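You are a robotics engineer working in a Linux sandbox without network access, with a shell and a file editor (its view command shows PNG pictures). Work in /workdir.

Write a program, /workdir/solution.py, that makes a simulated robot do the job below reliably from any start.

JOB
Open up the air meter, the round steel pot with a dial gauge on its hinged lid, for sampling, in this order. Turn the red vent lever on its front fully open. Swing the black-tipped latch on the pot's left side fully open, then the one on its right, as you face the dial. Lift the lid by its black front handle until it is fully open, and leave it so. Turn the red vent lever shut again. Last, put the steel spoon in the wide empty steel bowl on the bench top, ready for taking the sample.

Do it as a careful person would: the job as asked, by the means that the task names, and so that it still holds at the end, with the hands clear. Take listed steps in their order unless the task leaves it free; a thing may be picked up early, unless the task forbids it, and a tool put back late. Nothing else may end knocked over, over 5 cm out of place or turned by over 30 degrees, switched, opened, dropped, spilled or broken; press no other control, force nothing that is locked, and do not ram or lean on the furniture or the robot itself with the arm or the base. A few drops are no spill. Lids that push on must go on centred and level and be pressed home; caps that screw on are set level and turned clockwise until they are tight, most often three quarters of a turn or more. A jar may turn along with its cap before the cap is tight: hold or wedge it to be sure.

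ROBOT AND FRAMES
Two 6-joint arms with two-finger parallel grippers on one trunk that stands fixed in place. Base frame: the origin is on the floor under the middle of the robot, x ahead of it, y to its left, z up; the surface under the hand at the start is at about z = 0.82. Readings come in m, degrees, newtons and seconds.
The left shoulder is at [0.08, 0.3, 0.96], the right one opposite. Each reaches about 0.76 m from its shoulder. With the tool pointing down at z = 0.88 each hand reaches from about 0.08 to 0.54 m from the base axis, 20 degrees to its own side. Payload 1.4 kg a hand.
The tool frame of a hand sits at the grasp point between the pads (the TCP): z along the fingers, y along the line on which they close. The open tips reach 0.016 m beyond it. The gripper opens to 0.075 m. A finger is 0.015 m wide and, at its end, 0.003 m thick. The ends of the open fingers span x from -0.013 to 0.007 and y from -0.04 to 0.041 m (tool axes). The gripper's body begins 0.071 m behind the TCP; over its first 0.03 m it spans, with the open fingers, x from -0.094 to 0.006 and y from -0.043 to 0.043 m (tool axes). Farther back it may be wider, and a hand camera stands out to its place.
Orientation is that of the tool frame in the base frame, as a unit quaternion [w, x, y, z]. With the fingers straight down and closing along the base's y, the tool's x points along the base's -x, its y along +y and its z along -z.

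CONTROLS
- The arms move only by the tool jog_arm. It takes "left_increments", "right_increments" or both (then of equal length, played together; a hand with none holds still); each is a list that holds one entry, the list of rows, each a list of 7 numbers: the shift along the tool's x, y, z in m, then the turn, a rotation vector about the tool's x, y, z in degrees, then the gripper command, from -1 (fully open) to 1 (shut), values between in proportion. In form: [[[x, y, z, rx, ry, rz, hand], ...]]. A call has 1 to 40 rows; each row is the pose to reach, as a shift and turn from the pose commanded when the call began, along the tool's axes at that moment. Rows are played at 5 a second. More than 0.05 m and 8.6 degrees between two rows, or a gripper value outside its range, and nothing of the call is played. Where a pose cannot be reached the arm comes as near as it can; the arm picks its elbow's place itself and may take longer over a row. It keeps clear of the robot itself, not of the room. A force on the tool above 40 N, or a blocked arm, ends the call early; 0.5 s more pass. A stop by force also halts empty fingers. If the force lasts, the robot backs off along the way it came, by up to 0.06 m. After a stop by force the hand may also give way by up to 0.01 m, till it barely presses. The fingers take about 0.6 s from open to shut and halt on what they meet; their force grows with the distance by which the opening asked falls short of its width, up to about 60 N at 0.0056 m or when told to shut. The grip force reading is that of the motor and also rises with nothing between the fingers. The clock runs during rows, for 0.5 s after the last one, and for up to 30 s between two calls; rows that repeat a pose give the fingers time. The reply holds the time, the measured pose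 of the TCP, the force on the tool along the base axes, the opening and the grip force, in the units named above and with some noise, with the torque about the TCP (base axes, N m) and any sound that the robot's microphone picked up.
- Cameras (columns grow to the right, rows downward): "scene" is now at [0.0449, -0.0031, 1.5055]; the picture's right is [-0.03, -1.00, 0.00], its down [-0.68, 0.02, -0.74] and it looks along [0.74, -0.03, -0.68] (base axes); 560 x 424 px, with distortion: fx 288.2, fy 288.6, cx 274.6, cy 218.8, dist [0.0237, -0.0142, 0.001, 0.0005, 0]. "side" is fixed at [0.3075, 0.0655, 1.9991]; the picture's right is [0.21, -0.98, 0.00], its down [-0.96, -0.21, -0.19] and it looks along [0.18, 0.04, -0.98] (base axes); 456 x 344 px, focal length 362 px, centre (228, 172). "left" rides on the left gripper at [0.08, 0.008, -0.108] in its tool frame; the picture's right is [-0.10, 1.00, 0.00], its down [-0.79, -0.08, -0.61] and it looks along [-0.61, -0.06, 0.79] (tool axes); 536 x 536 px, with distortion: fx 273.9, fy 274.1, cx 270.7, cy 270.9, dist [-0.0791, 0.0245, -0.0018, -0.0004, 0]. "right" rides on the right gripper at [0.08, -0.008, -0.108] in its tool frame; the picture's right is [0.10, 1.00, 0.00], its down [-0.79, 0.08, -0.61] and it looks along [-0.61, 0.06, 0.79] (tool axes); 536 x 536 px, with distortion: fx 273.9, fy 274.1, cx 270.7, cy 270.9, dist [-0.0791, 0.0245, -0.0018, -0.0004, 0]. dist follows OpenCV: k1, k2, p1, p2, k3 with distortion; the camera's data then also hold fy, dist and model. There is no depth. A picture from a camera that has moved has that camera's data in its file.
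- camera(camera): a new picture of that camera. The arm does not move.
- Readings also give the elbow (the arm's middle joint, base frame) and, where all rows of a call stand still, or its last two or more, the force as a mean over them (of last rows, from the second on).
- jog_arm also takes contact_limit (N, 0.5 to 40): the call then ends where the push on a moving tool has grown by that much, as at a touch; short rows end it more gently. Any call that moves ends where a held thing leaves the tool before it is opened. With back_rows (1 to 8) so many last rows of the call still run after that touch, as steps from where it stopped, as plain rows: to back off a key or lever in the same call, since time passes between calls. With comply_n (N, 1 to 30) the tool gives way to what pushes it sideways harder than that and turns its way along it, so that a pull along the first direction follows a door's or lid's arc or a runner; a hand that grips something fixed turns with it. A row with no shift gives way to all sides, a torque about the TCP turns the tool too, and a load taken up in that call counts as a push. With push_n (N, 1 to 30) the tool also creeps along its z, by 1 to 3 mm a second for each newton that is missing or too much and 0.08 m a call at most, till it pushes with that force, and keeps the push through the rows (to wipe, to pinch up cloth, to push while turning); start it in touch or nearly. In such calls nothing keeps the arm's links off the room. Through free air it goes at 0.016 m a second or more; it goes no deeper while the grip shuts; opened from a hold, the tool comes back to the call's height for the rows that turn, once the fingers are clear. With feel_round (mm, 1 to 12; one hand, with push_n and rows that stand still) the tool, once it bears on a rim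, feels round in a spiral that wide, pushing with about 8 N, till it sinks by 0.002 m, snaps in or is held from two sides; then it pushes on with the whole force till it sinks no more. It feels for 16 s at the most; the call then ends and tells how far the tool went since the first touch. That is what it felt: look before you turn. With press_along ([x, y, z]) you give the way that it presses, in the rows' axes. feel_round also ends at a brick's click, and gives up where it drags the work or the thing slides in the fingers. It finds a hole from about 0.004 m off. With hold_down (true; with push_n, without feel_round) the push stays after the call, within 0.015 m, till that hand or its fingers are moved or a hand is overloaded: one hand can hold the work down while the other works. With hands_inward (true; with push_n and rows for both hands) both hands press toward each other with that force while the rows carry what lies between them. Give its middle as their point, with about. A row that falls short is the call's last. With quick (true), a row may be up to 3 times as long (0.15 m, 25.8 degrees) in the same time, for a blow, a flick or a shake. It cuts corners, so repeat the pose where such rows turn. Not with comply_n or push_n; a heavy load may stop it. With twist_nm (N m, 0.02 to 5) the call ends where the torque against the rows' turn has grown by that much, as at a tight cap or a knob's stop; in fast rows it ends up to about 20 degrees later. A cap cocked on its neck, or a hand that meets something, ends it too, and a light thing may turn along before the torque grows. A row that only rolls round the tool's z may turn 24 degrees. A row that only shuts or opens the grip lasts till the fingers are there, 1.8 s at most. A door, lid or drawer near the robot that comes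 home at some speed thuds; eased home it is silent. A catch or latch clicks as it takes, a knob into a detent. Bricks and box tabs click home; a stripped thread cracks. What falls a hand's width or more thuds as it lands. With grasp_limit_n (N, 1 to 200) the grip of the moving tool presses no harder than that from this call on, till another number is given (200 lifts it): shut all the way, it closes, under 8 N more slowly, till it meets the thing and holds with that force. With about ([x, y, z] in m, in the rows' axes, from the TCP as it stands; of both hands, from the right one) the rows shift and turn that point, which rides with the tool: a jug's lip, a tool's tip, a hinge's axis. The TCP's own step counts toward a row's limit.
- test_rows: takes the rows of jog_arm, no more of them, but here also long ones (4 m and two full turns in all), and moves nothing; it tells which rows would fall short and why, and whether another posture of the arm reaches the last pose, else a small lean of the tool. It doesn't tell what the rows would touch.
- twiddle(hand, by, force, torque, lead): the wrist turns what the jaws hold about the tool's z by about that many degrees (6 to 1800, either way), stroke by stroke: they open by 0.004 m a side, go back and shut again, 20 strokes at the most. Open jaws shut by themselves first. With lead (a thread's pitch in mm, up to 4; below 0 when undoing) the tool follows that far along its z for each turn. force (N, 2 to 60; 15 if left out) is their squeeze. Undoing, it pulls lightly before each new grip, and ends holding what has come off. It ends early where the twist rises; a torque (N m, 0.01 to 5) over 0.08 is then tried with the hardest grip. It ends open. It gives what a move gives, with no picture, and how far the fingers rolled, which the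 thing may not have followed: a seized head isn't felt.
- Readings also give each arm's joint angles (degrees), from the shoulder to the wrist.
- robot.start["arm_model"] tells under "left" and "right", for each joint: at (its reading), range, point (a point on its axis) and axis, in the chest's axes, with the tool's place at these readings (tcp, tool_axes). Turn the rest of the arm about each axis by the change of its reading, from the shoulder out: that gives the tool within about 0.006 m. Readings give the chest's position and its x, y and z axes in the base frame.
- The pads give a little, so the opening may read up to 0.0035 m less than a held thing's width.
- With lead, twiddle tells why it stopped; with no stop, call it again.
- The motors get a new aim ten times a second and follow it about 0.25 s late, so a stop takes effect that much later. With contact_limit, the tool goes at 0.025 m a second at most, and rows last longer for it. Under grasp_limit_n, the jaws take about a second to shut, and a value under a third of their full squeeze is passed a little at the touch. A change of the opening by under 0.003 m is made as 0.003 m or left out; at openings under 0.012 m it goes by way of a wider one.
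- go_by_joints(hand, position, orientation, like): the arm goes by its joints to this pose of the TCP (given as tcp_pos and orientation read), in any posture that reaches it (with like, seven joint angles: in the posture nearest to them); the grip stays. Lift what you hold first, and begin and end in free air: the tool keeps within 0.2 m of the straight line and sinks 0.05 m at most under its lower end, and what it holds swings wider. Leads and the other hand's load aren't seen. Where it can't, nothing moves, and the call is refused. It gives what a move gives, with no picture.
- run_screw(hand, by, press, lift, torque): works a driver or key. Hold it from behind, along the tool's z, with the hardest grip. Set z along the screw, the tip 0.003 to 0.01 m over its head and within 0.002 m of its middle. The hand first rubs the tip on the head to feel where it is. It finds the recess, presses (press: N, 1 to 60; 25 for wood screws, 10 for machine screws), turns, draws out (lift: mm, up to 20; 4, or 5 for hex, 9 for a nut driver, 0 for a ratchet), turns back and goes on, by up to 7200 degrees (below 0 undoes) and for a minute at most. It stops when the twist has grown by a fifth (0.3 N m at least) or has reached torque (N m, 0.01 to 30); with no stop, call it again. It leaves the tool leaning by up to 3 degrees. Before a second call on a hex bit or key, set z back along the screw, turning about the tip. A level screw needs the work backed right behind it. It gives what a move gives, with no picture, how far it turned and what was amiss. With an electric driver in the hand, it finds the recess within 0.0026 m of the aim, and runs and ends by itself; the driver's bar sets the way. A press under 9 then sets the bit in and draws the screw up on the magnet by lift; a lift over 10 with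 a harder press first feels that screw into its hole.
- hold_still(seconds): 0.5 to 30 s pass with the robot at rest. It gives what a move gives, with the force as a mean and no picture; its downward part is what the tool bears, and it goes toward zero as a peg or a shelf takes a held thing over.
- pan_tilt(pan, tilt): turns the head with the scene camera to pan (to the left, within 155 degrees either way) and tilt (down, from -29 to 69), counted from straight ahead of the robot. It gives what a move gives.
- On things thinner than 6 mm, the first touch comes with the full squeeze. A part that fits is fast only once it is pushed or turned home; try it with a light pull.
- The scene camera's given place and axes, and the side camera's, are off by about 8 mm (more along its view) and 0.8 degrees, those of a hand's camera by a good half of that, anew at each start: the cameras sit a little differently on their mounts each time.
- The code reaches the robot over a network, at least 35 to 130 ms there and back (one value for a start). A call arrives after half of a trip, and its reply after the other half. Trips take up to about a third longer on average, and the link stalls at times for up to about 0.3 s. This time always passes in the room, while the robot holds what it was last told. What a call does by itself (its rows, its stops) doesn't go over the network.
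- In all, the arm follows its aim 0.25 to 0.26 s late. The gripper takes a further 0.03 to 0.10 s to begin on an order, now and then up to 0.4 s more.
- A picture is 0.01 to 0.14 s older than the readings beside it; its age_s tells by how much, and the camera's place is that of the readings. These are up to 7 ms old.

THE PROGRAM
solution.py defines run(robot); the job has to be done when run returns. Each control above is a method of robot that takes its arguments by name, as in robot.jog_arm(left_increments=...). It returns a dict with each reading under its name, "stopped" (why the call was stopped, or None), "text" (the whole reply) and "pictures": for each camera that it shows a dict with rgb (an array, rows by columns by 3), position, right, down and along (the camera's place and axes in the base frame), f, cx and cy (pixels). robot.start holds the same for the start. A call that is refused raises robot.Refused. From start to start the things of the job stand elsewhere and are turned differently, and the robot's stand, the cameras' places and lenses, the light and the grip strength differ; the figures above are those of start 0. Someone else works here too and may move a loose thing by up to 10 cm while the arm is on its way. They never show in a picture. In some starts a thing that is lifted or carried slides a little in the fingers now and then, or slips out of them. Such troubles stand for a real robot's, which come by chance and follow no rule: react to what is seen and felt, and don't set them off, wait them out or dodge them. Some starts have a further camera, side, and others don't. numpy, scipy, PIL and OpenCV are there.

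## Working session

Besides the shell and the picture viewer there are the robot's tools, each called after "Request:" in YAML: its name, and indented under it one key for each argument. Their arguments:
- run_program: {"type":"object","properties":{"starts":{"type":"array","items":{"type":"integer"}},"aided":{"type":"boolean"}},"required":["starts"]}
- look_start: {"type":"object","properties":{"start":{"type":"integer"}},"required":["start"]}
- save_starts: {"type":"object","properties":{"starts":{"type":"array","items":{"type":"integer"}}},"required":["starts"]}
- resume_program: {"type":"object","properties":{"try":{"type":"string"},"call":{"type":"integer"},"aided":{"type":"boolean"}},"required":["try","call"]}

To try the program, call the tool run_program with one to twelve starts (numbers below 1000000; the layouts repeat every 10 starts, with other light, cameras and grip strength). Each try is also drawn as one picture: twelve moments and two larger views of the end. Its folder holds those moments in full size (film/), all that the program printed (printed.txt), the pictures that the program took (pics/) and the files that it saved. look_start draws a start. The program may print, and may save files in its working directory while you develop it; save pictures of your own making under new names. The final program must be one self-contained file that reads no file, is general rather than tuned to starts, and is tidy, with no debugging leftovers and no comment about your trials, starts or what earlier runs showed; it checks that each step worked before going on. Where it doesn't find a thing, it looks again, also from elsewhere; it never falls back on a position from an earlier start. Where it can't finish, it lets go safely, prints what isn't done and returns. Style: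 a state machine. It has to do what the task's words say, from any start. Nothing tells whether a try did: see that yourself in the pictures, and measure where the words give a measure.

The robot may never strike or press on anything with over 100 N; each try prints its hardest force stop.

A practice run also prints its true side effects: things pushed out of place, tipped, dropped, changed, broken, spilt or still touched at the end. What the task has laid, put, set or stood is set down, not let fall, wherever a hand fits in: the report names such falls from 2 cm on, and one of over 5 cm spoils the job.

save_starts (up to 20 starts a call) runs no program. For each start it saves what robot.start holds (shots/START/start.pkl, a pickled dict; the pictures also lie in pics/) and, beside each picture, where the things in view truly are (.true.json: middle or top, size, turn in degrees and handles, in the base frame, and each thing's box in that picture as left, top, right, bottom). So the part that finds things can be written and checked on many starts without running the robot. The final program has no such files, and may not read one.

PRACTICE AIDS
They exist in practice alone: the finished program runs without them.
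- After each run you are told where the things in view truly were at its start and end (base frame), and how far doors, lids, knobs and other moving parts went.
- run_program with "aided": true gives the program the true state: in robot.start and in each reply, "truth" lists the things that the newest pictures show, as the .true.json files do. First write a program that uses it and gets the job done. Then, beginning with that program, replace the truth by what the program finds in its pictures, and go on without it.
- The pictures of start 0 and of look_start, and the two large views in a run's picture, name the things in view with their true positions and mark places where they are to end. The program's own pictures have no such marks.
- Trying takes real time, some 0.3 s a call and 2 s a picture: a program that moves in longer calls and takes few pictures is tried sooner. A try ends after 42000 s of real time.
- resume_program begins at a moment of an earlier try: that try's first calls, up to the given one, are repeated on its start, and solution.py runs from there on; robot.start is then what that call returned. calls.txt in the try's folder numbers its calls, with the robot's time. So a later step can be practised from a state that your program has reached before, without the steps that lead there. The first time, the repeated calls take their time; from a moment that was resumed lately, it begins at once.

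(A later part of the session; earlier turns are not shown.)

```bash
cd /workdir && cat src/a_geometry.py src/b_solids.py src/c_things.py
```

```text
"""Open the air meter for sampling, then lay the spoon in the steel bowl.

Places are given in the bench frame: its origin lies on the bench top under the middle of the pot,
x points away from a person who faces the dial, y to that person's left, z up. Poses are 4 x 4
matrices, lengths are in metres and angles in degrees.
"""
import itertools
from collections import namedtuple

import cv2
import numpy as np
from numpy.linalg import inv, norm
from scipy.spatial.transform import Rotation

X, Y, Z = range(3)


class Setback(Exception):
    """A step did not work, and may be tried again."""


# ---------------------------------------------------------------- geometry

def unit(v):
    v = np.asarray(v, float)
    return v / np.maximum(norm(v, axis=-1, keepdims=True), 1e-12)


def pose(position=(0, 0, 0), axes=np.eye(3)):
    matrix = np.eye(4)
    matrix[:3, :3], matrix[:3, 3] = axes, position
    return matrix


def shift(x=0.0, y=0.0, z=0.0):
    """Translation; arrays give a stack of poses."""
    offset = np.stack(np.broadcast_arrays(x, y, z), -1)
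    matrix = np.tile(np.eye(4), offset.shape[:-1] + (1, 1))
    matrix[..., :3, 3] = offset
    return matrix


def spin(axis, angle):
    """Rotation about a coordinate axis; an array gives a stack of poses."""
    angle = np.radians(angle)
    i, j = (axis + 1) % 3, (axis + 2) % 3
    matrix = np.tile(np.eye(4), np.shape(angle) + (1, 1))
    matrix[..., i, i] = matrix[..., j, j] = np.cos(angle)
    matrix[..., j, i] = np.sin(angle)
    matrix[..., i, j] = -np.sin(angle)
    return matrix


def from_twist(twist):
    """Pose from a shift and a rotation vector."""
    return pose(twist[:3], Rotation.from_rotvec(twist[3:], degrees=True).as_matrix())


def to_twist(matrix):
    turn = Rotation.from_matrix(matrix[..., :3, :3]).as_rotvec(degrees=True)
    return np.concatenate([matrix[..., :3, 3], turn], -1)


def apply(matrix, points):
    """Points (n x 3) moved by a pose, or by each of a stack of poses."""
    points = np.asarray(points, float)
    if matrix.ndim == 2:
        return points @ matrix[:3, :3].T + matrix[:3, 3]
    return points @ np.swapaxes(matrix[..., :3, :3], -1, -2) + matrix[..., None, :3, 3]


def aim(yaw, pitch, roll=0.0):
    """Tool attitude: fingers toward yaw and pitched down; at roll 0 the camera hangs below."""
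    return spin(Z, yaw) @ spin(Y, 90 + np.asarray(pitch)) @ spin(Z, roll)


def line(start, end, step, turn_step=5.0):
    """Evenly spaced poses that lead from start (left out) to end."""
    twist = to_twist(inv(start) @ end)
    count = int(max(norm(twist[:3]) / step, norm(twist[3:]) / turn_step)) + 1
    return np.array([start @ from_twist(twist * (k + 1) / count) for k in range(count)])


def grid(*ranges):
    """All combinations of the given values, as one flat array for each range."""
    return [values.ravel() for values in np.meshgrid(*ranges, indexing="ij")]


# ---------------------------------------------------------------- solids
# Solids serve both to keep the arms clear and to find things by their outlines. An outline is an
# array with one row for each sample: point, tangent, outward direction, shade, weight.

POINT, TANGENT, OUTWARD, SHADE, WEIGHT = slice(0, 3), slice(3, 6), slice(6, 9), 9, 10
ANY, DARK, BRIGHT, RED, GREEN = range(5)


def outline_rows(points, tangent, outward, shade, weight):
    rows = np.zeros((len(points), 11))
    rows[:, POINT], rows[:, TANGENT], rows[:, OUTWARD] = points, tangent, outward
    rows[:, SHADE], rows[:, WEIGHT] = shade, weight
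    return rows[rows[:, WEIGHT] > 0]


def straight_edge(start, end, count, outward, shade, weight):
    points = np.linspace(start, end, count + 2)[1:-1]
    return outline_rows(points, unit(end - start), outward, shade, weight)


class Box:
    def __init__(self, corner, opposite, frame=np.eye(4), shade=ANY, weight=0.0):
        self.frame = frame @ pose(np.add(corner, opposite) / 2)
        self.half = np.abs(np.subtract(opposite, corner)) / 2
        self.shade, self.weight = shade, weight

    def distance(self, points):
        beyond = np.abs((points - self.frame[:3, 3]) @ self.frame[:3, :3]) - self.half
        return norm(np.maximum(beyond, 0), axis=-1) + np.minimum(beyond.max(-1), 0)

    def corners(self):
        return apply(self.frame, self.half * list(itertools.product((-1, 1), repeat=3)))

    def outline(self, eye):
        eye, axes = apply(inv(self.frame), eye), self.frame[:3, :3].T
        for i, a, b in itertools.product(range(3), (-1, 1), (-1, 1)):
            j, k = (i + 1) % 3, (i + 2) % 3
            if (a * eye[j] > self.half[j]) != (b * eye[k] > self.half[k]):
                middle = self.frame[:3, 3] + a * self.half[j] * axes[j] + b * self.half[k] * axes[k]
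                reach = self.half[i] * axes[i]
                count = int(np.clip(self.half[i] / 0.0022, 2, 14))
                yield straight_edge(middle - reach, middle + reach, count,
                                    a * axes[j] + b * axes[k], self.shade, self.weight)


class Cone:
    """A cylinder or cut cone. samples: counts for the first rim, each side and the second rim."""

    def __init__(self, start, end, radii, frame=np.eye(4), shade=ANY, weight=0.0, samples=(0, 0, 0)):
        self.ends = apply(frame, [start, end])
        self.radii = np.broadcast_to(radii, 2)
        self.length = norm(self.ends[1] - self.ends[0])
        self.axis = unit(self.ends[1] - self.ends[0])
        self.slope = (self.radii[1] - self.radii[0]) / self.length
        self.shade, self.weight, self.samples = shade, weight, samples

    def _beyond(self, points):
        """How far points lie outside the side wall, and their height along the axis."""
        offset = points - self.ends[0]
        height = offset @ self.axis
        radius = np.sqrt(np.maximum((offset ** 2).sum(-1) - height ** 2, 0))
        wall = np.interp(height, (0, self.length), self.radii)
        return (radius - wall) / np.hypot(1, self.slope), height

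    def distance(self, points):
        side, height = self._beyond(points)
        end = np.abs(height - self.length / 2) - self.length / 2
        return np.hypot(np.maximum(side, 0), np.maximum(end, 0)) + np.minimum(np.maximum(side, end), 0)

    def corners(self):
        across = unit(np.cross(self.axis, (1, 2, 3)))
        ring = Rotation.from_rotvec(np.outer(range(0, 360, 15), self.axis), degrees=True).apply(across)
        return np.vstack([end + radius * ring for end, radius in zip(self.ends, self.radii)])

    def outline(self, eye):
        height = (eye - self.ends[0]) @ self.axis
        toward = eye - self.ends[0] - height * self.axis
        plane = np.array([unit(toward), np.cross(self.axis, unit(toward))])
        grazing = (self.radii[0] + self.slope * height) / max(norm(toward), 1e-6)
        for side in (-1, 1) if abs(grazing) < 1 else ():
            outward = np.array([grazing, side * np.sqrt(1 - grazing ** 2)]) @ plane
            start, end = self.ends + self.radii[:, None] * outward
            yield straight_edge(start, end, self.samples[1], outward, self.shade, self.weight)
        for end, face_seen in enumerate((height < 0, height > self.length)):
            angles = np.linspace(0, 2 * np.pi, self.samples[2 * end], endpoint=False)
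            radial = np.c_[np.cos(angles), np.sin(angles)] @ plane
            side_seen = np.cos(angles) > grazing
            shown = side_seen | face_seen if self.shade == ANY else side_seen != face_seen
            yield outline_rows(self.ends[end] + self.radii[end] * radial, np.cross(self.axis, radial),
                               radial + (2 * end - 1) * self.axis, self.shade, self.weight * shown)


class Cup(Cone):
    """A thin-walled cone that is open at its second end."""

    def distance(self, points):
        side, height = self._beyond(points)
        return np.hypot(side, np.maximum(height - self.length, 0)) - 0.001

    def reveals(self, points, eye):
        """Whether points inside the cup are seen through its opening."""
        rise = np.maximum((self.ends[1] - points) @ self.axis, 0) / ((eye - points) @ self.axis)
        passing = points + rise[..., None] * (eye - points)
        return (rise == 0) | (norm(passing - self.ends[1], axis=-1) < self.radii[1] - 0.004)

    def outline(self, eye):
        *sides, _, rim = super().outline(eye)
        foot = list(super().outline(self.ends[0] - self.axis + 0.001))[0]
        from_outside = self._beyond(foot[:, POINT] + 0.002 * unit(eye - foot[:, POINT]))[0] > 0.0002
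        return [*sides, foot[from_outside | self.reveals(foot[:, POINT], eye)], rim]


class Drawing:
    """Strokes (start, end, samples) without a body; seen from the eye, their shade lies to the left."""

    def __init__(self, strokes, shade):
        self.strokes, self.shade = strokes, shade

    def distance(self, points):
        return np.ones(points.shape[:-1])

    def corners(self):
        return np.array([start for start, _, _ in self.strokes])

    def outline(self, eye):
        for start, end, count in self.strokes:
            outward = unit(np.cross(start - eye, end - start))
            yield straight_edge(start, end, count, outward, self.shade, 1.0)


def distance(solids, points):
    return np.min([solid.distance(points) for solid in solids], axis=0)


def visible_outline(solids, eye, others=()):
    """The samples of the solids' outlines that neither they nor the others hide from the eye."""
    rows = np.vstack([part for solid in solids for part in solid.outline(eye)])
    to_eye = eye - rows[:, POINT]
    along = np.minimum(np.cumsum(np.geomspace(0.003, 0.02, 26))[:, None], norm(to_eye, axis=1))
    probes = rows[:, POINT] + along[..., None] * unit(to_eye)
    return rows[distance([*solids, *others], probes).min(0) > -0.0003]


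# ---------------------------------------------------------------- the things of the job

Hinge = namedtuple("Hinge", "pivot axis sense travel")
HINGES = {
    "vent lever": Hinge((0, 0, 0.135), X, 1, 90),
    "left latch": Hinge((0, 0.118, 0.13), X, -1, 60),
    "right latch": Hinge((0, -0.118, 0.13), X, 1, 60),
    "lid": Hinge((0.133, 0, 0.235), Y, 1, 80),
}
LATCH_SIDES = {"left latch": 1, "right latch": -1}
BUTTON = np.array([-0.04, 0.065, 0.277])
HANDLE_X, HANDLE_Z = -0.158, 0.233
BENCH_HEIGHT, BENCH_FRONT = 0.82, -0.18
SAFE_LINE = BENCH_FRONT + 0.085  # a thing that is carried behind this line would fall on the bench, not past it
BOWL_FOOT, BOWL_RIM, BOWL_FLOOR, BOWL_HEIGHT = 0.067, 0.0875, 0.006, 0.081
# The spoon as it lies, from the handle's end to the head's tip: x, half its width, its height.
SPOON = np.array([(-94.5, 3, 3), (-90, 5.5, 3), (-75, 6.2, 3), (-50, 5.8, 5), (-26, 4, 8.5), (0, 2.3, 13),
                  (24, 2.3, 16.5), (33, 2.5, 14), (39, 13, 13), (48, 18, 13), (60, 19.5, 13), (75, 17, 13),
                  (88, 10.5, 13), (94.5, 2, 13)]) / 1000
SPOON_NECK = 0.033


def swing(part, angle):
    """How a hinged part is moved from its shut place at this angle."""
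    hinge = HINGES[part]
    return pose(hinge.pivot) @ spin(hinge.axis, hinge.sense * np.asarray(angle)) @ inv(pose(hinge.pivot))


def grip_solids(part, angle):
    """The piece of a hinged part that a hand takes."""
    frame = swing(part, angle)
    if part == "vent lever":
        return [Box((-0.147, -0.0073, 0.132), (-0.141, 0.0073, 0.2105), frame, RED, 1.5)]
    if part in LATCH_SIDES:
        side = LATCH_SIDES[part]
        return [Box((-0.007, side * 0.1365, 0.217), (0.007, side * 0.158, 0.239), frame, DARK, 1.5)]
    bar = Cone((HANDLE_X, -0.032, HANDLE_Z), (HANDLE_X, 0.032, HANDLE_Z), 0.006, frame, DARK, 1, (0, 12, 0))
    return [bar] + [Cone((-0.15, y, HANDLE_Z), (-0.12, y, HANDLE_Z), 0.006, frame, DARK, 1, (0, 6, 0))
                    for y in (-0.04, 0.04)]


def body_solids(part, angle):
    """The rest of a hinged part."""
    frame = swing(part, angle)
    if part == "vent lever":
        return [Cone((-0.14, 0, 0.135), (-0.11, 0, 0.135), 0.011)]
    if part in LATCH_SIDES:
        side = LATCH_SIDES[part]
        return [Box((-0.011, side * 0.129, 0.126), (0.011, side * 0.135, 0.247), frame, ANY, 0.7),
                Box((-0.011, side * 0.115, 0.247), (0.011, side * 0.135, 0.252), frame)]
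    return [
        Cone((0, 0, 0.221), (0, 0, 0.2455), 0.1245, frame, ANY, 0.5, (0, 3, 64)),  # rim
        Cone((0, 0, 0.245), (0, 0, 0.275), (0.11, 0.04), frame),  # dome
        Cone((0, 0, 0.275), (0, 0, 0.371), 0.04, frame, ANY, 0.5, (0, 6, 20)),  # air chamber
        Cone((-0.055, 0, 0.345), (-0.035, 0, 0.345), 0.0453, frame, ANY, 0.7, (32, 2, 0)),  # gauge
        Cone(BUTTON - (0, 0, 0.004), BUTTON + (0, 0, 0.002), 0.0103, frame, GREEN, 1.5, (14, 2, 14)),
        Cone((0.04, -0.06, 0.26), (0.04, -0.06, 0.385), 0.022, frame),  # pump
        Cone((0.04, -0.06, 0.365), (-0.06, -0.06, 0.418), 0.007, frame),  # pump lever
        Cone((-0.06, -0.06, 0.418), (-0.15, -0.06, 0.466), 0.012, frame, DARK, 1, (10, 8, 10)),
    ]


def pot_solids():
    arc = np.linspace(-0.732, 0.732, 15)
    rim = np.c_[-0.1105 * np.cos(arc), 0.1105 * np.sin(arc), np.zeros(15)]
    label = np.vstack([rim + (0, 0, 0.111), rim[::-1] + (0, 0, 0.041)])
    strokes = [(a, b, 1 if a[Z] == b[Z] else 6) for a, b in zip(label, np.roll(label, -1, axis=0))]
    return [Cone((0, 0, 0), (0, 0, 0.012), 0.1245, weight=0.5, samples=(48, 1, 48)),
            Cone((0, 0, 0.012), (0, 0, 0.2105), 0.1095, weight=0.5, samples=(0, 16, 0)),
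            Cone((0, 0, 0.2105), (0, 0, 0.221), 0.1245, weight=0.5, samples=(64, 1, 0)),
            Drawing(strokes, BRIGHT)]


def meter_solids(angles, taken=None):
    """The whole meter with its parts at these angles, but for the grip of the part that is taken."""
    solids = pot_solids()
    for part, angle in angles.items():
        solids += body_solids(part, angle) + (grip_solids(part, angle) if part != taken else [])
    return solids


def bowl_solid(centre):
    return Cup((0, 0, BOWL_FLOOR / 2), (0, 0, BOWL_HEIGHT), (BOWL_FOOT, BOWL_RIM), pose(centre), ANY, 1, (48, 4, 60))


def spoon_drawing():
    corners = np.vstack([SPOON, SPOON[::-1] * (1, -1, 1)])
    return Drawing([(a, b, int(norm(a - b) / 0.005) + 1) for a, b in zip(corners, np.roll(corners, -1, axis=0))], ANY)


def spoon_spheres(frame):
    x = np.linspace(-0.09, 0.082, 12)
    half_width, height = (np.interp(x, SPOON[:, X], SPOON[:, column]) for column in (Y, Z))
    return np.c_[apply(frame, np.c_[x, 0 * x, height]), np.maximum(half_width, 0.005)]


BENCH = Box((BENCH_FRONT, -2, -0.25), (0.65, 0.4, 0))
LOOSE_THINGS = Box((BENCH_FRONT - 0.02, -2, 0), (0.65, 0.4, BOWL_HEIGHT + 0.005))  # wherever they may be
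HAMMER_STAND = [Cone((0, -0.65, 0), (0, -0.65, 0.05), 0.126),
                Box((-0.012, -0.8, 0), (0.012, -0.563, 0.7)),
                Box((-0.12, -0.75, 0.38), (0.06, -0.55, 0.7))]
```

```bash
cd /workdir && cat src/d_kinematics.py src/e_vision.py
```

```text
# ---------------------------------------------------------------- arm model
# A posture holds six angles: base yaw, shoulder, elbow, wrist pitch, wrist yaw and roll.

ARM_BASES = {"left": (0.06, 0.3, 0.96), "right": (0.06, -0.3, 0.96)}
SHOULDER, UPPER_ARM, FOREARM, WRIST = 0.02, 0.264, (0.245, 0.06), 0.074
WRIST_TO_TOOL = shift(0.044, 0, 0.1663)
LOWEST = np.array([-148, -75, 32, -88, -84, -118])
HIGHEST = np.array([148, 118, 175, 88, 84, 118])
STRETCH = np.array([0, 0, 6, 0, 0, 0])  # how much straighter than planned the elbow may be sent
LEAST_BEND = np.radians(17)  # the force readings of a straighter arm mean nothing
STIFFNESS = np.array([80, 80, 80, 20, 12, 10])  # N m per radian
WIDEST = 0.075
ROBOT_BODY = [Box((-0.12, -0.42, 0.8), (0.17, 0.42, 0.895))]
ROBOT_BODY += [Cone((0, 0, -0.07), (0, 0, 0.04), 0.06, pose(base)) for base in ARM_BASES.values()]


def link_frames(hand, postures):
    """Poses of the upper arm, the forearm, the wrist and the tool in the robot's base frame."""
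    yaw, shoulder, elbow, pitch, wag, roll = np.moveaxis(postures, -1, 0)
    upper = pose(ARM_BASES[hand]) @ spin(Z, yaw) @ shift(SHOULDER) @ spin(Y, shoulder)
    fore = upper @ shift(z=UPPER_ARM) @ spin(Y, elbow - 90)
    wrist = fore @ shift(FOREARM[0], 0, FOREARM[1]) @ spin(Y, pitch)
    return upper, fore, wrist, wrist @ shift(WRIST) @ aim(wag, 0, roll) @ WRIST_TO_TOOL


def forward(hand, postures):
    return link_frames(hand, postures)[-1]


def inverse(hand, tools):
    """Postures for tool poses in the base frame; for one out of reach the elbow passes its end."""
    centre = (tools @ inv(WRIST_TO_TOOL))[..., :3, 3] - ARM_BASES[hand]
    yaw = np.degrees(np.arctan2(centre[..., Y], centre[..., X]))
    local = spin(Z, -yaw) @ tools
    wag = np.degrees(np.arcsin(np.clip(local[..., Y, Z], -1, 1)))
    dip = np.arctan2(-local[..., Z, Z], local[..., X, Z])
    rolled = np.swapaxes(spin(Y, np.degrees(dip)) @ aim(wag, 0), -1, -2) @ local
    roll = np.degrees(np.arctan2(rolled[..., Y, X], rolled[..., X, X]))
    out = norm(centre[..., :2], axis=-1) - SHOULDER - WRIST * np.cos(dip)
    up = centre[..., Z] + WRIST * np.sin(dip)
    fore = norm(FOREARM)
    cosine = (out ** 2 + up ** 2 - UPPER_ARM ** 2 - fore ** 2) / (2 * UPPER_ARM * fore)
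    bend = np.arccos(np.clip(cosine, -1, np.cos(LEAST_BEND)))
    shoulder = np.arctan2(out, up) - np.arctan2(fore * np.sin(bend), UPPER_ARM + fore * np.cos(bend))
    elbow = bend + np.arctan2(FOREARM[1], FOREARM[0])
    pitches = np.degrees([shoulder, elbow, dip - shoulder - elbow + np.pi / 2])
    return np.stack([yaw, *pitches, wag, roll], -1)


def slack(postures):
    """The least angle that is left to any joint's end."""
    return np.minimum(postures - LOWEST, HIGHEST - postures).min(-1)


def windup(hand, postures, forces):
    """How far the soft joints must be sent beyond these postures for the tool to exert these forces."""
    places = forward(hand, postures[:, None] + np.degrees(1e-4) * np.eye(7, 6))[..., :3, 3]
    levers = (places[:, :6] - places[:, 6:]) / 1e-4
    return np.degrees((levers * forces[:, None]).sum(-1) / STIFFNESS)


# Spheres (x, y, z, radius) that cover each link, in the frames of link_frames, and one finger (x, z, radius).
LINK_SPHERES = [
    [(0, 0, 0.2, 0.04), (0, 0, UPPER_ARM, 0.055)],
    [(0.05, 0, 0.05, 0.05)] + [(x, 0, 0.06, 0.036) for x in (0.1, 0.145, 0.19)],
    [(0, 0, 0, 0.046), (0.04, 0, 0.03, 0.04), (WRIST, 0, 0, 0.04), (WRIST, 0, 0.035, 0.038)],
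    [(x, y, -0.082, 0.017) for x in (-0.008, -0.044, -0.08) for y in (-0.033, 0, 0.033)]
    + [(-0.044, 0, -0.12, 0.035), (0.082, 0, -0.118, 0.024)] + [(x, 0, -0.122, 0.01) for x in (0.005, 0.025, 0.045)],
]
FINGER = ([(0.003, 0.013, 0.003), (-0.008, 0.011, 0.003), (0.003, 0, 0.003), (-0.016, 0, 0.003)]
          + [(x, -0.013, 0.004) for x in (0.002, -0.012, -0.026)]
          + [(x, -0.032, 0.008) for x in (-0.002, -0.016, -0.03, -0.044)]
          + [(x, -0.056, 0.013) for x in (-0.006, -0.033, -0.06, -0.086)])


def finger_spheres(gap):
    return np.array([(x, side * (gap / 2 + r - 0.001), z, r) for x, z, r in FINGER for side in (-1, 1)])


def arm_spheres(hand, postures, on_tool):
    """Centres and radii, in the base frame, of the arm's spheres and of further ones on its tool."""
    links = [np.array(link) for link in LINK_SPHERES[:-1]] + [np.vstack([LINK_SPHERES[-1], *on_tool])]
    centres = [apply(frame, link[:, :3]) for frame, link in zip(link_frames(hand, postures), links)]
    return np.concatenate(centres, -2), np.concatenate([link[:, 3] for link in links])


def room_around(spheres, frames, solids):
    """The least distance to the solids of spheres that ride on each of these frames."""
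    return (distance(solids, apply(frames, spheres[:, :3])) - spheres[:, 3]).min(-1)


def overhang(spheres, frames):
    """How far in front of the safe line the middle is of spheres that ride on each of these frames."""
    return np.maximum(SAFE_LINE - np.average(apply(frames, spheres[:, :3])[..., X], -1, spheres[:, 3]), 0)


# ---------------------------------------------------------------- fitting outlines to pictures
# A "sight" is the pose of a model in a camera's frame (x right, y down, z along the view).

Fit = namedtuple("Fit", "sight score information")
MODEL_ERROR = 0.0006


class View:
    """A picture with its lens, its colour gradients, and a mask of what the robot itself hides."""

    def __init__(self, picture):
        self.rgb = np.asarray(picture["rgb"], np.float32)
        self.size = np.array(self.rgb.shape[1::-1])
        axes = np.c_[picture["right"], picture["down"], picture["along"]]
        self.pose = pose(picture["position"], Rotation.from_matrix(axes).as_matrix())
        self.focal = np.array([picture["f"], picture.get("fy", picture["f"])])
        self.centre = np.array([picture["cx"], picture["cy"]]) - 0.5
        self.distortion = np.array(picture.get("dist", np.zeros(5)), float)
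        self.hidden = np.zeros(self.rgb.shape[:2], np.uint8)
        red, green, blue = cv2.split(np.sqrt(cv2.GaussianBlur(self.rgb, (0, 0), 0.8) + 8))
        light = (red + green + blue) / 3
        self.greenness = green - np.maximum(red, blue)
        rising_outward = {ANY: light, DARK: light, BRIGHT: -light, RED: green - red, GREEN: red - green}
        self.gradients = [np.dstack([cv2.Scharr(channel, -1, 1, 0), cv2.Scharr(channel, -1, 0, 1)]) / 32
                          for channel in rising_outward.values()]
        smooth = np.array([cv2.GaussianBlur(gradient, (0, 0), 1.8) for gradient in self.gradients])
        self.directions = smooth / (norm(smooth, axis=-1, keepdims=True) + np.float32(0.08))

    def project(self, points):
        x, y = np.moveaxis(np.clip(points[..., :2] / np.maximum(points[..., 2:], 1e-3), -4, 4), -1, 0)
        k1, k2, p1, p2, k3 = self.distortion
        r2 = np.minimum(x * x + y * y, 2.5)
        scale = 1 + r2 * (k1 + r2 * (k2 + r2 * k3))
        return np.stack([x * scale + 2 * p1 * x * y + p2 * (r2 + 2 * x * x),
                         y * scale + 2 * p2 * x * y + p1 * (r2 + 2 * y * y)], -1) * self.focal + self.centre

    def rays(self, pixels):
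        ideal = (np.reshape(pixels, (-1, 1, 2)) - self.centre) / self.focal
        ideal = cv2.undistortPoints(ideal, np.eye(3), self.distortion)[:, 0]
        return unit(np.c_[ideal, np.ones(len(ideal))])

    def lookup(self, image, pixels):
        column, row = np.moveaxis(np.clip(np.rint(pixels).astype(int), 0, self.size - 1), -1, 0)
        return image[row, column]

    def shows(self, pixels):
        return ((pixels > 3) & (pixels < self.size - 4)).all(-1) & (self.lookup(self.hidden, pixels) == 0)

    def hide_hull(self, points, margin=3):
        hull = cv2.convexHull(np.rint(self.project(points)).astype(np.int32))
        cv2.fillConvexPoly(self.hidden, hull, 1)
        cv2.polylines(self.hidden, [hull], True, 1, 2 * margin + 1)

    def hide_spheres(self, centres, radii):
        ball = unit([step for step in itertools.product((-1, 0, 1), repeat=3) if any(step)])
        for centre, radius in zip(centres, radii):
            if centre[Z] > radius + 0.02:
                self.hide_hull(centre + radius * ball)

    def hide_solids(self, sight, solids):
        margin = int(0.01 * self.focal[0] / max(eye_of(sight)[Z], 0.22))
        for solid in solids:
            corners = apply(sight, solid.corners())
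            if (corners[:, Z] > 0.02).any():
                self.hide_hull(corners[corners[:, Z] > 0.02], margin)

    def trace(self, sight, rows):
        """Pixels and outward normals of an outline's samples."""
        pixels, ahead, outside = (self.project(apply(sight, rows[:, POINT] + 1e-4 * step))
                                  for step in (0, rows[:, TANGENT], rows[:, OUTWARD]))
        normals = unit(ahead - pixels)[..., ::-1] * (1, -1)
        return pixels, normals * np.where(((outside - pixels) * normals).sum(-1, keepdims=True) < 0, -1, 1)

    def agreement(self, sight, rows):
        """How well the picture's edges run along an outline, for one sight or for each of a stack."""
        pixels, normals = self.trace(sight, rows)
        match = np.zeros(pixels.shape[:-1])
        for shade in np.unique(rows[:, SHADE]).astype(int):
            these = rows[:, SHADE] == shade
            along = (self.lookup(self.directions[shade], pixels[..., these, :]) * normals[..., these, :]).sum(-1)
            match[..., these] = along * (along if shade == ANY else np.abs(along))
        return (match * self.shows(pixels)) @ rows[:, WEIGHT]

    def grain(self, blur):
        """For each pixel, which way edges and thin lines run there, as a complex number of twice their angle."""
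        slopes = np.array([self.gradients[ANY], 2 * self.gradients[RED]]) @ np.complex64([1, 1j])
        power = (np.abs(slopes) ** 2).sum(0)
        field = (slopes ** 2).sum(0) / (power + 4 * np.percentile(power, 30))
        return cv2.GaussianBlur(field.real, (0, 0), blur) + 1j * cv2.GaussianBlur(field.imag, (0, 0), blur)

    def alignment(self, grain, sight, rows):
        """How well the grain follows an outline (up to 1), for one sight or for each of a stack."""
        pixels, normals = self.trace(sight, rows)
        shown = self.shows(pixels)
        match = (self.lookup(grain, pixels) * (normals @ (1, -1j)) ** 2).real
        return (match * shown).sum(-1) / np.sqrt(len(rows) * np.maximum(shown.sum(-1), 1))

    def nearest_edges(self, rows, pixels, normals, reach):
        """For each sample, the offset in pixels along its normal to an edge, and that edge's strength."""
        steps = np.arange(-reach, reach + 0.1, 0.25)
        probes = (pixels[:, None] + steps[:, None] * normals[:, None]).astype(np.float32)
        gradient = np.zeros_like(probes)
        for shade in np.unique(rows[:, SHADE]).astype(int):
            these = rows[:, SHADE] == shade
            gradient[these] = cv2.remap(self.gradients[shade], probes[these], None, cv2.INTER_LINEAR)
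        rise = (gradient * normals[:, None]).sum(-1)
        rise = np.where(rows[:, SHADE, None] == ANY, np.abs(rise), np.maximum(rise, 0))
        rise *= (rise / (norm(gradient, axis=-1) + 1e-6)) ** 4
        inner = rise[:, 1:-1]
        peaks = inner * ((inner >= rise[:, 2:]) & (inner > rise[:, :-2]))
        best = (peaks / (peaks + 0.4) * np.exp(-0.5 * (steps[1:-1] / reach) ** 2)).argmax(1)
        height = peaks[np.arange(len(best)), best]
        window = rise ** 2 * (np.abs(steps - steps[best + 1, None]) < 1.6)
        return window @ steps / (window.sum(1) + 1e-9), height ** 2 / (height ** 2 + 0.15 ** 2)

    def support(self, sight, rows, tolerance=1.0):
        """The share of an outline, as far as it is shown, that has an edge within the tolerance (pixels)."""
        rows = rows[self.shows(self.trace(sight, rows)[0])]
        offsets, strength = self.nearest_edges(rows, *self.trace(sight, rows), 2 + tolerance)
        return rows[:, WEIGHT] @ (strength * np.exp(-0.5 * (offsets / tolerance) ** 2)) / (rows[:, WEIGHT].sum() + 5)


def eye_of(sight):
    return inv(sight)[:3, 3]


def on_plane(view, sight, pixels, height):
    """Where the rays of these pixels meet a level plane of the model; nan where they don't."""
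    eye, rays = eye_of(sight), view.rays(pixels) @ sight[:3, :3]
    along = (height - eye[Z]) / rays[:, Z]
    return eye + np.where(along > 0, along, np.nan)[:, None] * rays


def rough_fit(view, solids, sight, reach):
    """The sight that suits best among those whose picture lies up to reach pixels from the guess."""
    rows = visible_outline(solids, eye_of(sight))
    half = reach // 2
    span = 2 * half + 1
    field = (view.directions * (view.hidden == 0)[..., None])[:, ::2, ::2]
    field = np.pad(np.moveaxis(field, -1, 1), ((0, 0), (0, 0), (span, span), (span, span)))
    best = (0.0, sight, None, None)
    for roll, depth in itertools.product((-6, -3, 0, 3, 6), (-0.02, -0.01, 0, 0.01, 0.02)):
        trial = shift(z=depth) @ spin(Z, roll) @ sight
        pixels, normals = view.trace(trial, rows)
        near = ((pixels > -reach) & (pixels < view.size + reach - 2)).all(1)
        votes = np.zeros((span, span), np.float32)
        corners = np.rint(pixels[near] / 2).astype(int) + half + 1
        for (x, y), normal, row in zip(corners, normals[near].astype(np.float32), rows[near].tolist()):
            patch = field[int(row[SHADE]), :, y:y + span, x:x + span]
            along = patch[0] * normal[0] + patch[1] * normal[1]
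            votes += row[WEIGHT] * along * (along if row[SHADE] == ANY else np.abs(along))
        if votes.max() > best[0]:
            offset = 2 * (np.array(np.unravel_index(votes.argmax(), votes.shape))[::-1] - half)
            best = (votes.max(), trial, pixels[view.shows(pixels + offset)], offset)
    _, trial, pixels, offset = best
    if pixels is None or len(pixels) < 20:
        return sight
    return pose(axes=Rotation.align_vectors(view.rays(pixels + offset), view.rays(pixels))[0].as_matrix()) @ trial


def fine_fit(view, solids, sight, guess, spread, reaches):
    """Draw the outline onto the nearest edges; spread is how far (m, degrees) the guess may be off."""
    prior = np.diag(np.repeat(spread, 3) ** -2.0)
    nudges = np.array([from_twist(twist) for twist in 1e-5 * np.eye(6)])
    for reach in reaches:
        rows = visible_outline(solids, eye_of(sight))
        rows = rows[view.shows(view.trace(sight, rows)[0])]
        if len(rows) < 25:
            return Fit(sight, 0.0, prior)
        pixels, normals = view.trace(sight, rows)
        offsets, strength = view.nearest_edges(rows, pixels, normals, reach)
        slopes = ((view.project(apply(nudges @ sight, rows[:, POINT])) - pixels) * normals).sum(-1) / 1e-5
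        blur = np.hypot(1, MODEL_ERROR * view.focal[0] / apply(sight, rows[:, POINT])[:, Z])
        pull, step = prior @ to_twist(sight @ inv(guess)), np.zeros(6)
        for _ in range(6):
            misses = offsets - step @ slopes
            weights = rows[:, WEIGHT] * strength / (1 + (4 * misses / blur / reach) ** 2) ** 2 / (4 * blur ** 2)
            information = (slopes * weights) @ slopes.T + prior
            step = np.linalg.solve(information, slopes @ (weights * offsets) - pull)
        sight = from_twist(step) @ sight
    return Fit(sight, np.average(strength * np.exp(-0.2 * (misses / blur) ** 2), weights=rows[:, WEIGHT]), information)


def best_fit(fits):
    return max(fits, key=lambda fit: fit.score, default=Fit(None, 0.0, None))


# ---------------------------------------------------------------- seeing the hand and the meter

# The open left gripper as its camera sees it: corners (mm, tool frame) and samples up to the next one.
FINGER_OUTLINE = np.array([
    (-36.3, 62.4, -68.2, 8), (3.4, 61.3, -69.0, 8), (4.4, 60.4, -48.8, 12), (4.7, 44.3, -11.3, 8),
    (4.5, 39.6, 15.7, 2), (4.4, 36.9, 15.4, 8), (-9.4, 36.3, 9.5, 10), (-52.2, 39.6, -33.6, 0),
    (4.8, 25.5, -63.1, 10), (4.7, 2.5, -63.1, 0), (-2.4, 2.4, -69.7, 8), (-2.4, -17.5, -69.7, 0),
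    (-66.1, -42.2, -43.4, 14), (-7.6, -37.0, 13.6, 3), (4.4, -37.7, 15.5, 2), (4.4, -40.4, 16.0, 8),
    (4.4, -45.2, -11.1, 12), (4.5, -62.9, -53.0, 4), (4.5, -62.9, -61.2, 8), (-37.3, -62.3, -61.6, 0)])
GOOD_FIT = 0.5


def fit_fingers(view, hand, guess):
    """How the hand's camera truly sits on its mount, from the open fingers in its picture."""
    corners, counts = FINGER_OUTLINE[:, :3] / 1000, FINGER_OUTLINE[:, 3].astype(int)
    strokes = list(zip(corners, corners[1:], counts))
    if hand == "right":
        strokes = [(end * (1, -1, 1), start * (1, -1, 1), count) for start, end, count in strokes]
    solids = [Drawing(strokes, DARK)]
    across = np.arange(-0.0105, 0.011, 0.0015)
    trials = shift(*grid(across, across, np.arange(-0.03, 0.031, 0.002))) @ guess
    ranked = np.argsort(-view.agreement(trials, visible_outline(solids, eye_of(guess))))
    return best_fit(fine_fit(view, solids, trials[k], guess, (0.01, 0.45), (8, 6, 4, 3, 3)) for k in ranked[:5])


def hide_gripper(view, mount, gap):
    finger = np.array([(0.006, 0, 0.016), (0.006, 0.003, 0.016), (-0.009, 0, 0.015), (0.006, 0.025, -0.05),
                       (0.006, 0.025, -0.07), (-0.095, 0.025, -0.07), (-0.095, 0, -0.05), (0.006, 0, -0.07)])
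    for side in (-1, 1):
        view.hide_hull(apply(mount, (finger + (0, gap / 2, 0)) * (1, side, 1)))
    view.hide_hull(apply(mount, np.transpose(grid((-0.095, 0.005), (-0.043, 0.043), (-0.15, -0.063)))))


def search_meter(view, angles):
    """Find the meter anywhere in a picture of the head camera, beginning with its green button."""
    spots = cv2.GaussianBlur(view.greenness, (0, 0), 1.5) - cv2.GaussianBlur(view.greenness, (0, 0), 6)
    rows, columns = np.nonzero((spots == cv2.dilate(spots, np.ones((15, 15)))) & (spots > 0.15))
    peaks = np.c_[columns, rows][np.argsort(-spots[rows, columns])]
    buttons = on_plane(view, inv(view.pose), peaks, BENCH_HEIGHT + BUTTON[Z]) if len(peaks) else np.zeros((0, 3))
    solids, guesses = meter_solids(angles), []
    for button in buttons[norm(buttons[:, :2], axis=1) < 1.2][:4]:
        bearing = np.degrees(np.arctan2(button[Y], button[X]))
        guesses += list(inv(view.pose) @ pose(button) @ spin(Z, bearing + np.arange(-70, 71, 5)) @ pose(-BUTTON))
    guesses.sort(key=lambda sight: -view.agreement(sight, visible_outline(solids, eye_of(sight))))
    return best_fit(fine_fit(view, solids, sight, sight, (0.03, 2.0), (6, 4, 3, 3)) for sight in guesses[:3])


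def read_angle(view, sight, angles, part):
    """The angle at which a picture shows a hinged part, or the given one if it shows no other well."""
    others = meter_solids({name: angle for name, angle in angles.items() if name != part})
    eye = eye_of(sight)

    def outline_at(angle):
        rows = visible_outline(body_solids(part, angle) + grip_solids(part, angle), eye, others)
        return rows[view.shows(view.trace(sight, rows)[0])]

    def support(angle):
        return view.support(sight, outline_at(angle))

    def evidence(angle):
        rows = outline_at(angle)
        return view.agreement(sight, rows) - 0.15 * rows[:, WEIGHT].sum()

    likely = sorted(range(-4, HINGES[part].travel + 5, 2), key=evidence)[-3:]
    angle = max(np.unique(np.add.outer(likely, np.arange(-3, 3.1, 0.5))), key=support)
    shown = support(angle) > max(support(angles[part]) + 0.03, 0.33)
    return float(np.clip(angle, 0, HINGES[part].travel)) if shown else angles[part]


def refind_meter(view, angles, part, guess, spread):
    """Fit the meter near where it is expected, along with one part's angle. Gives the fit and that angle."""
    def fit_at(angle, start):
        solids = meter_solids({**angles, part: angle})
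        return fine_fit(view, solids, start, guess, spread, (10, 8, 6, 5, 4, 4)), angle

    expected = angles[part]
    starts = (guess, rough_fit(view, meter_solids(angles), guess, 64))
    sight = best_fit(fit_at(expected, start)[0] for start in starts).sight
    trials = np.append(expected + np.outer((-1, 1), (0, 1.5, 3, 5, 8, 12)), read_angle(view, sight, angles, part))
    return max((fit_at(angle, sight) for angle in np.unique(np.clip(trials, 0, HINGES[part].travel))),
               key=lambda found: found[0].score - 0.005 * min(abs(found[1] - expected), 5))
```

```bash
cd /workdir && cat src/h_plans.py; cat dev/wrap.py; cat dev/sol_dev.py; cat dev/final.sh; cat dev/build.sh
```

```text
# ---------------------------------------------------------------- ways to work a hinged part
# Each of these functions gives the tool's poses (a row for each way, a column for each of the
# part's angles) and how awkward each way is.

def lever_ways(part, angles):
    """Hold the lever by its edges, below the lid's handle."""
    yaw, pitch = grid(range(-25, 26, 5), range(-15, 11, 5))
    grips = shift(-0.146, 0, 0.178) @ aim(yaw, pitch)
    return swing(part, angles) @ grips[:, None], (yaw / 30) ** 2 + (pitch / 30) ** 2


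def shut_latch_ways(part, angles):
    """Pinch the black tip from above and below, while no finger fits behind the latch."""
    side = LATCH_SIDES[part]
    pitch, yaw, roll = grid(range(0, 61, 5), range(-5, 46, 5), (-90, 90))
    grips = shift(0, side * 0.1495, 0.228) @ spin(Y, pitch) @ aim(-side * yaw, 0, roll) @ shift(0.005, 0, -0.004)
    return swing(part, angles) @ grips[:, None], np.minimum(pitch / 20, 0.2 + ((pitch - 30) / 35) ** 2)


def loose_latch_ways(part, angles):
    """Hold the latch's end with one finger behind it and one on the black tip."""
    side = LATCH_SIDES[part]
    pitch, yaw = grid(range(0, 61, 5), range(-15, 16, 5))
    grips = shift(0, side * 0.138, 0.233) @ spin(Y, pitch) @ aim(yaw, 0) @ shift(0.004, 0, -0.002)
    return swing(part, angles) @ grips[:, None], (yaw / 15) ** 2 + ((pitch - 25) / 60) ** 2


def lid_ways(part, angles):
    """Hold the handle's round bar from above and below; it rolls between the pads as the lid rises."""
    yaw, shut_pitch, open_pitch, roll = grid(range(-30, 31, 10), (0, 10), range(-30, 11, 5), (-90, 90))
    pitch = shut_pitch[:, None] + np.outer(open_pitch - shut_pitch, angles / HINGES[part].travel)
    bar = swing(part, angles) @ shift(HANDLE_X, 0, HANDLE_Z) @ spin(Y, pitch - angles)
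    grips = aim(yaw, 0, roll) @ shift(0.005, 0, -0.006)
    return bar @ grips[:, None], (yaw / 30) ** 2 + (shut_pitch - open_pitch) / 100


# opening: of the fingers as they come; widths: at which they may halt; stride and creep: degrees in one move,
# on the way and at the goal; give: how many degrees the hand may seem to go on with the part at its stop.
Handling = namedtuple("Handling", "ways opening widths squeeze stride creep give")
LEVER = Handling(lever_ways, 0.04, (0.008, 0.021), 60, 18, 8, 7)
SHUT_LATCH = Handling(shut_latch_ways, 0.05, (0.015, 0.032), 60, 10, 3.5, 7)
LOOSE_LATCH = Handling(loose_latch_ways, 0.066, (0.022, 0.054), 30, 12, 4, 7)
LID = Handling(lid_ways, 0.034, (0.006, 0.017), 24, 5, 0.6, 2.5)
HARDEST_PULL = 32
STAND_OFF = shift(z=-0.05)


class Way(namedtuple("Way", "arm part handling number")):
    """One way for an arm to hold a hinged part."""

    def tools(self, angles):
        return self.handling.ways(self.part, np.asarray(angles, float))[0][self.number]

    def tool(self, angle):
        return self.tools([angle])[0]

    def lead(self, start, goal):
        """Draw the held part along its arc, pulling harder while it lags. Gives the angle that is felt."""
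        travel, stride, creep = HINGES[self.part].travel, self.handling.stride, self.handling.creep
        sense = 1 if goal > 0 else -1
        overrun = self.handling.give if goal in (0, travel) else 0
        hold = inv(self.tool(start)) @ self.arm.tool()
        scale = np.arange(-10, travel + 10, creep / 10)
        arc = (self.tools(scale) @ hold)[:, :3, 3]
        asked, felt, pull = start, start, 0.0
        for _ in range(50):
            ahead = felt + sense * min(stride, max(sense * (goal - felt), 0) + creep)
            harder = pull + 3 * (sense * (asked - felt) / stride - 0.1)
            angles, pulls = np.linspace((asked, pull), (ahead, harder), 4)[1:].T
            tools = self.tools(angles) @ hold
            along = unit((self.tools(angles + 0.1 * sense) @ hold - tools)[:, :3, 3])
            unhindered = self.arm.follow(tools, pulls[:, None] * along)
            before, asked, pull = felt, ahead, harder
            felt = scale[norm(arc - self.arm.tool()[:3, 3], axis=1).argmin()]
            print(f"      asked {asked:.1f} felt {felt:.1f} pull {pull:.1f} off {to_twist(inv(self.tool(felt) @ hold) @ self.arm.tool()) * (1000, 1000, 1000, 1, 1, 1) // 1}")  # DEBUG
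            beyond = sense * (felt - goal)
            halted = beyond > -0.3 * stride and sense * (felt - before) < 0.15 * creep
            resisted = beyond > 0 and -along[-1] @ self.arm.force() > pull + 10
            stretched = beyond > 0 and self.arm.slack(self.arm.postures(self.arm.tool())) < 5
            arrived = beyond > overrun or (overrun and (halted or resisted or stretched))
            slipped = self.arm.read("finger_gap") < self.handling.widths[0]
            if arrived or slipped or pull > HARDEST_PULL or not unhindered:
                break
        return float(np.clip(felt, 0, travel))


def choose_way(world, part, handling, goal, arms):
    """The way with the most room, in the joints and around the arm, to move a part to the goal angle."""
    angles = np.linspace(world.angles[part], goal, 6)[[0, 0, 1, 2, 3, 4, 5, 5]]
    gaps = [WIDEST, handling.opening] + 5 * [handling.widths[1]] + [WIDEST]
    scenes = [[*meter_solids({**world.angles, part: angle}, part), *HAMMER_STAND, LOOSE_THINGS] for angle in angles]
    tools, awkward = handling.ways(part, angles)
    tools[:, [0, -1]] = tools[:, [0, -1]] @ STAND_OFF
    best_merit, best = -np.inf, None
    for arm in arms:
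        postures = arm.postures(tools)
        spare = arm.slack(postures).min(1)
        usable = np.flatnonzero(spare > 0)
        if not len(usable):
            continue
        by_fingers = np.min([room_around(finger_spheres(gap), tools[usable, k], scenes[k])
                             for k, gap in enumerate(gaps)], axis=0)
        by_arm = np.min([arm.clearance(postures[usable, k], scene) for k, scene in enumerate(scenes)], axis=0)
        merit = (np.minimum(spare[usable] / 18, 1) + np.minimum(by_fingers / 0.006, 1) + np.minimum(by_arm / 0.025, 1.2)
                 - awkward[usable] - np.abs(postures[usable, :, 4]).max(1) / 150)
        merit[(by_fingers < 0.001) | (by_arm < 0.006)] = -np.inf
        if merit.max() > best_merit:
            best_merit, best = merit.max(), Way(arm, part, handling, usable[merit.argmax()])
    if best is None:
        raise Setback(f"no arm can work the {part}")
    return best


"""dev wrapper: logs every call and key perception results"""
import sys, pickle, time, traceback
sys.path.insert(0,'/workdir')
import numpy as np, core
np.set_printoptions(precision=3,suppress=True,linewidth=220)
import builtins
_out=None
def print(*a):
    global _out
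    _out=_out or open('trace.txt','w'); builtins.print(*a,file=_out,flush=True)
    if a and not str(a[0]).startswith((' ','#')): builtins.print(*a)
core.print=print
class Spy:
    def __init__(s,r): s._r=r; s.start=r.start; s.Refused=r.Refused; s.log=[]; s.world=None
    def __getattr__(s,name):
        def call(**kw):
            try: d=getattr(s._r,name)(**kw)
            except s.Refused as e:
                s.log.append((name,kw,str(e))); print(f'#{len(s.log)} {name} REFUSED {e}'); raise
            s.log.append((name,kw,d)); st=[f.name for f in traceback.extract_stack() if f.filename.endswith('core.py')]
            st=[f for f in st if f not in('run','play','pass_postures','work','sweep','follow')][-1:]
            o=f'#{len(s.log)} {"/".join(st)}'
            h=kw.get('hand') or next((k[:-11] for k in kw if k.endswith('_increments')),None)
            if h and s.world:
                a=s.world.arms[h]; old=s.world.readings; s.world.readings=d; R=a.reading(); T=a.tool(); s.world.readings=old
                C=a.command@core.from_twist(np.array(kw[h+'_increments'][0][-1][:6])) if name=='jog_arm' else a.command
                B=s.world.calibration.bench()[:3,:3].T
                f=lambda v:'['+' '.join('%.0f'%x for x in v)+']'
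                o+=f" {h[0]} t{d['time']} p{f(T[:3,3]*1000)} e{f(B@(R-C)[:3,3]*1000)} r{f(B@core.to_twist(R@np.linalg.inv(C))[3:])} F{f(B@d[h+'_wrist_force'])} gap{d[h+'_finger_gap']*1000:.1f}/{d[h+'_grip_force']:.0f}"
            if d.get('truth'): o+=' T '+' '.join(f"{t['now']}" if 'now' in t else f"{t['name'][-5:]}={t['centre']}/{t['yaw']}/{t['tilt']}" for t in d['truth'] if t['name'].split('meter ')[-1] in WATCH)
            if d.get('stopped'): o+=' STOP '+d['stopped']
            ex={k:v for k,v in d.items() if not k.startswith(('left_','right_','chest','head','stop','text','time','truth','pictures','taken','left joints','right joints'))}
            print(o,ex or '')
            return d
        return call
WATCH=['petcock','left clamp','right clamp','lid']
from_=lambda T:None if T is None else f'{(T[:2,3]*1000).round()} {core.to_twist(T)[5]:.0f}'
def trace(owner,name,fmt):
    f=getattr(owner,name,None)
    if f is None: return
    def g(*a,**k):
        t=time.process_time(); r=f(*a,**k); o=fmt(r,*a)
        if o: print(f'   {name} {o} ({time.process_time()-t:.1f}s)')
        return r
    setattr(owner,name,g)
tw=lambda T:f'{(core.to_twist(T)[:3]*1000).round(1)} {core.to_twist(T)[3:].round(1)}'
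trace(core,'refind_meter',lambda r,v,a,p,g,*_:f'{r[0].score:.2f} {p} {a[p]}->{r[1]} {tw(r[0].sight@np.linalg.inv(g))}')
trace(core,'search_meter',lambda r,*a:f'{r.score:.2f}')
trace(core,'fit_fingers',lambda r,v,h,g:f'{r.score:.2f} {tw(r.sight@np.linalg.inv(g))}')
trace(core,'choose_way',lambda r,w,p,hd,g,arms:len(arms)==1 and f'{p} {r.arm.hand} {r.number} {r.arm.postures(r.tool(w.angles[p])).round()} {r.arm.postures(r.tool(g)).round()}')
trace(core.Calibration,'update',lambda r,c,h,rd,m,f:f'{c.state[:4].round(4)} {c.errors(h).round(1)} left {tw(np.linalg.inv(m)@f.sight@c.tool(h,rd))}')
trace(core,'search_bowl',lambda r,*a:f'{r.score:.2f} {from_(r.place)}')
trace(core,'search_spoon',lambda r,*a:f'{r.score:.2f} {from_(r.place)}')
trace(core,'search_spoon_in_bowl',lambda r,*a:f'{r.score:.2f} {from_(r.place)}')
def gname(g):
    z=-g[:3,2]; p=g[:3,3]+z*(0.008-g[2,3])/z[2]
    return 's%.0f lean%.0f tilt%.0f f%d'%(p[0]*1000,np.degrees(np.arctan2(-z[1],z[2])),np.degrees(np.arcsin(z[0])),g[0,0]>0)
trace(core,'plan_spoon',lambda r,*a:f'{r.merit:.1f} {r.arm.hand} {gname(r.grip)} {from_(r.place)}')
STATES=[n for n in vars(core.Job) if n.startswith(('find_','open_v','open_le','open_r','open_lid','shut_','take_spoon','turn_spoon','lay_','check_m','check_b','inspect_','recover'))]
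class P(pickle.Pickler):
    def persistent_id(s,o): return 'robot' if isinstance(o,Spy) else None
def snapping(name):
    f=getattr(core.Job,name)
    def g(job):
        n=len(job.robot.log); print(f' == {name} after {n}')
        if 'spoon' in name: WATCH[:]=['sampling spoon']
        with open(f'snap_{name}_{n}.pkl','wb') as o: P(o).dump(job)
        return f(job)
    g.__name__=name; setattr(core.Job,name,g)
for n in STATES: snapping(n)
def load_snap(path,robot):
    u=pickle.Unpickler(open(path,'rb')); u.persistent_load=lambda i:robot; old=u.load()
    job=core.Job(robot)
    for a,b in [(old,job),(old.world,job.world)]+list(zip(old.arms,job.arms)):
        for k,v in vars(b).items():
            if k not in vars(a): setattr(a,k,v)
    return old
def run(robot,body=None,snap=None,state=None):
    spy=Spy(robot)
    try:
        if snap:
            import os; spy.start,log=pickle.load(open(os.path.dirname(snap)+'/log.pkl','rb')); n=int(snap[:-4].split('_')[-1]); spy.log=log[:n]
            job=load_snap(snap,spy); state=state or os.path.basename(snap)[5:].rsplit('_',1)[0]
        else: job=core.Job(spy)
        spy.world=job.world
        if state:
            def find_meter(): del job.find_meter; return getattr(job,state)
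            job.find_meter=find_meter
        body(job) if body else job.run()
    finally:
        pickle.dump((spy.start,spy.log),open('log.pkl','wb'))
import sys
sys.path.insert(0,'/workdir/dev')
from wrap import run
#!/bin/bash
cd /workdir; dev/build.sh; grep -v '# DEBUG' core.py > solution.py; python -c "import ast;ast.parse(open('solution.py').read())"
#!/bin/bash
cd /workdir; cat src/*.py > core.py
```

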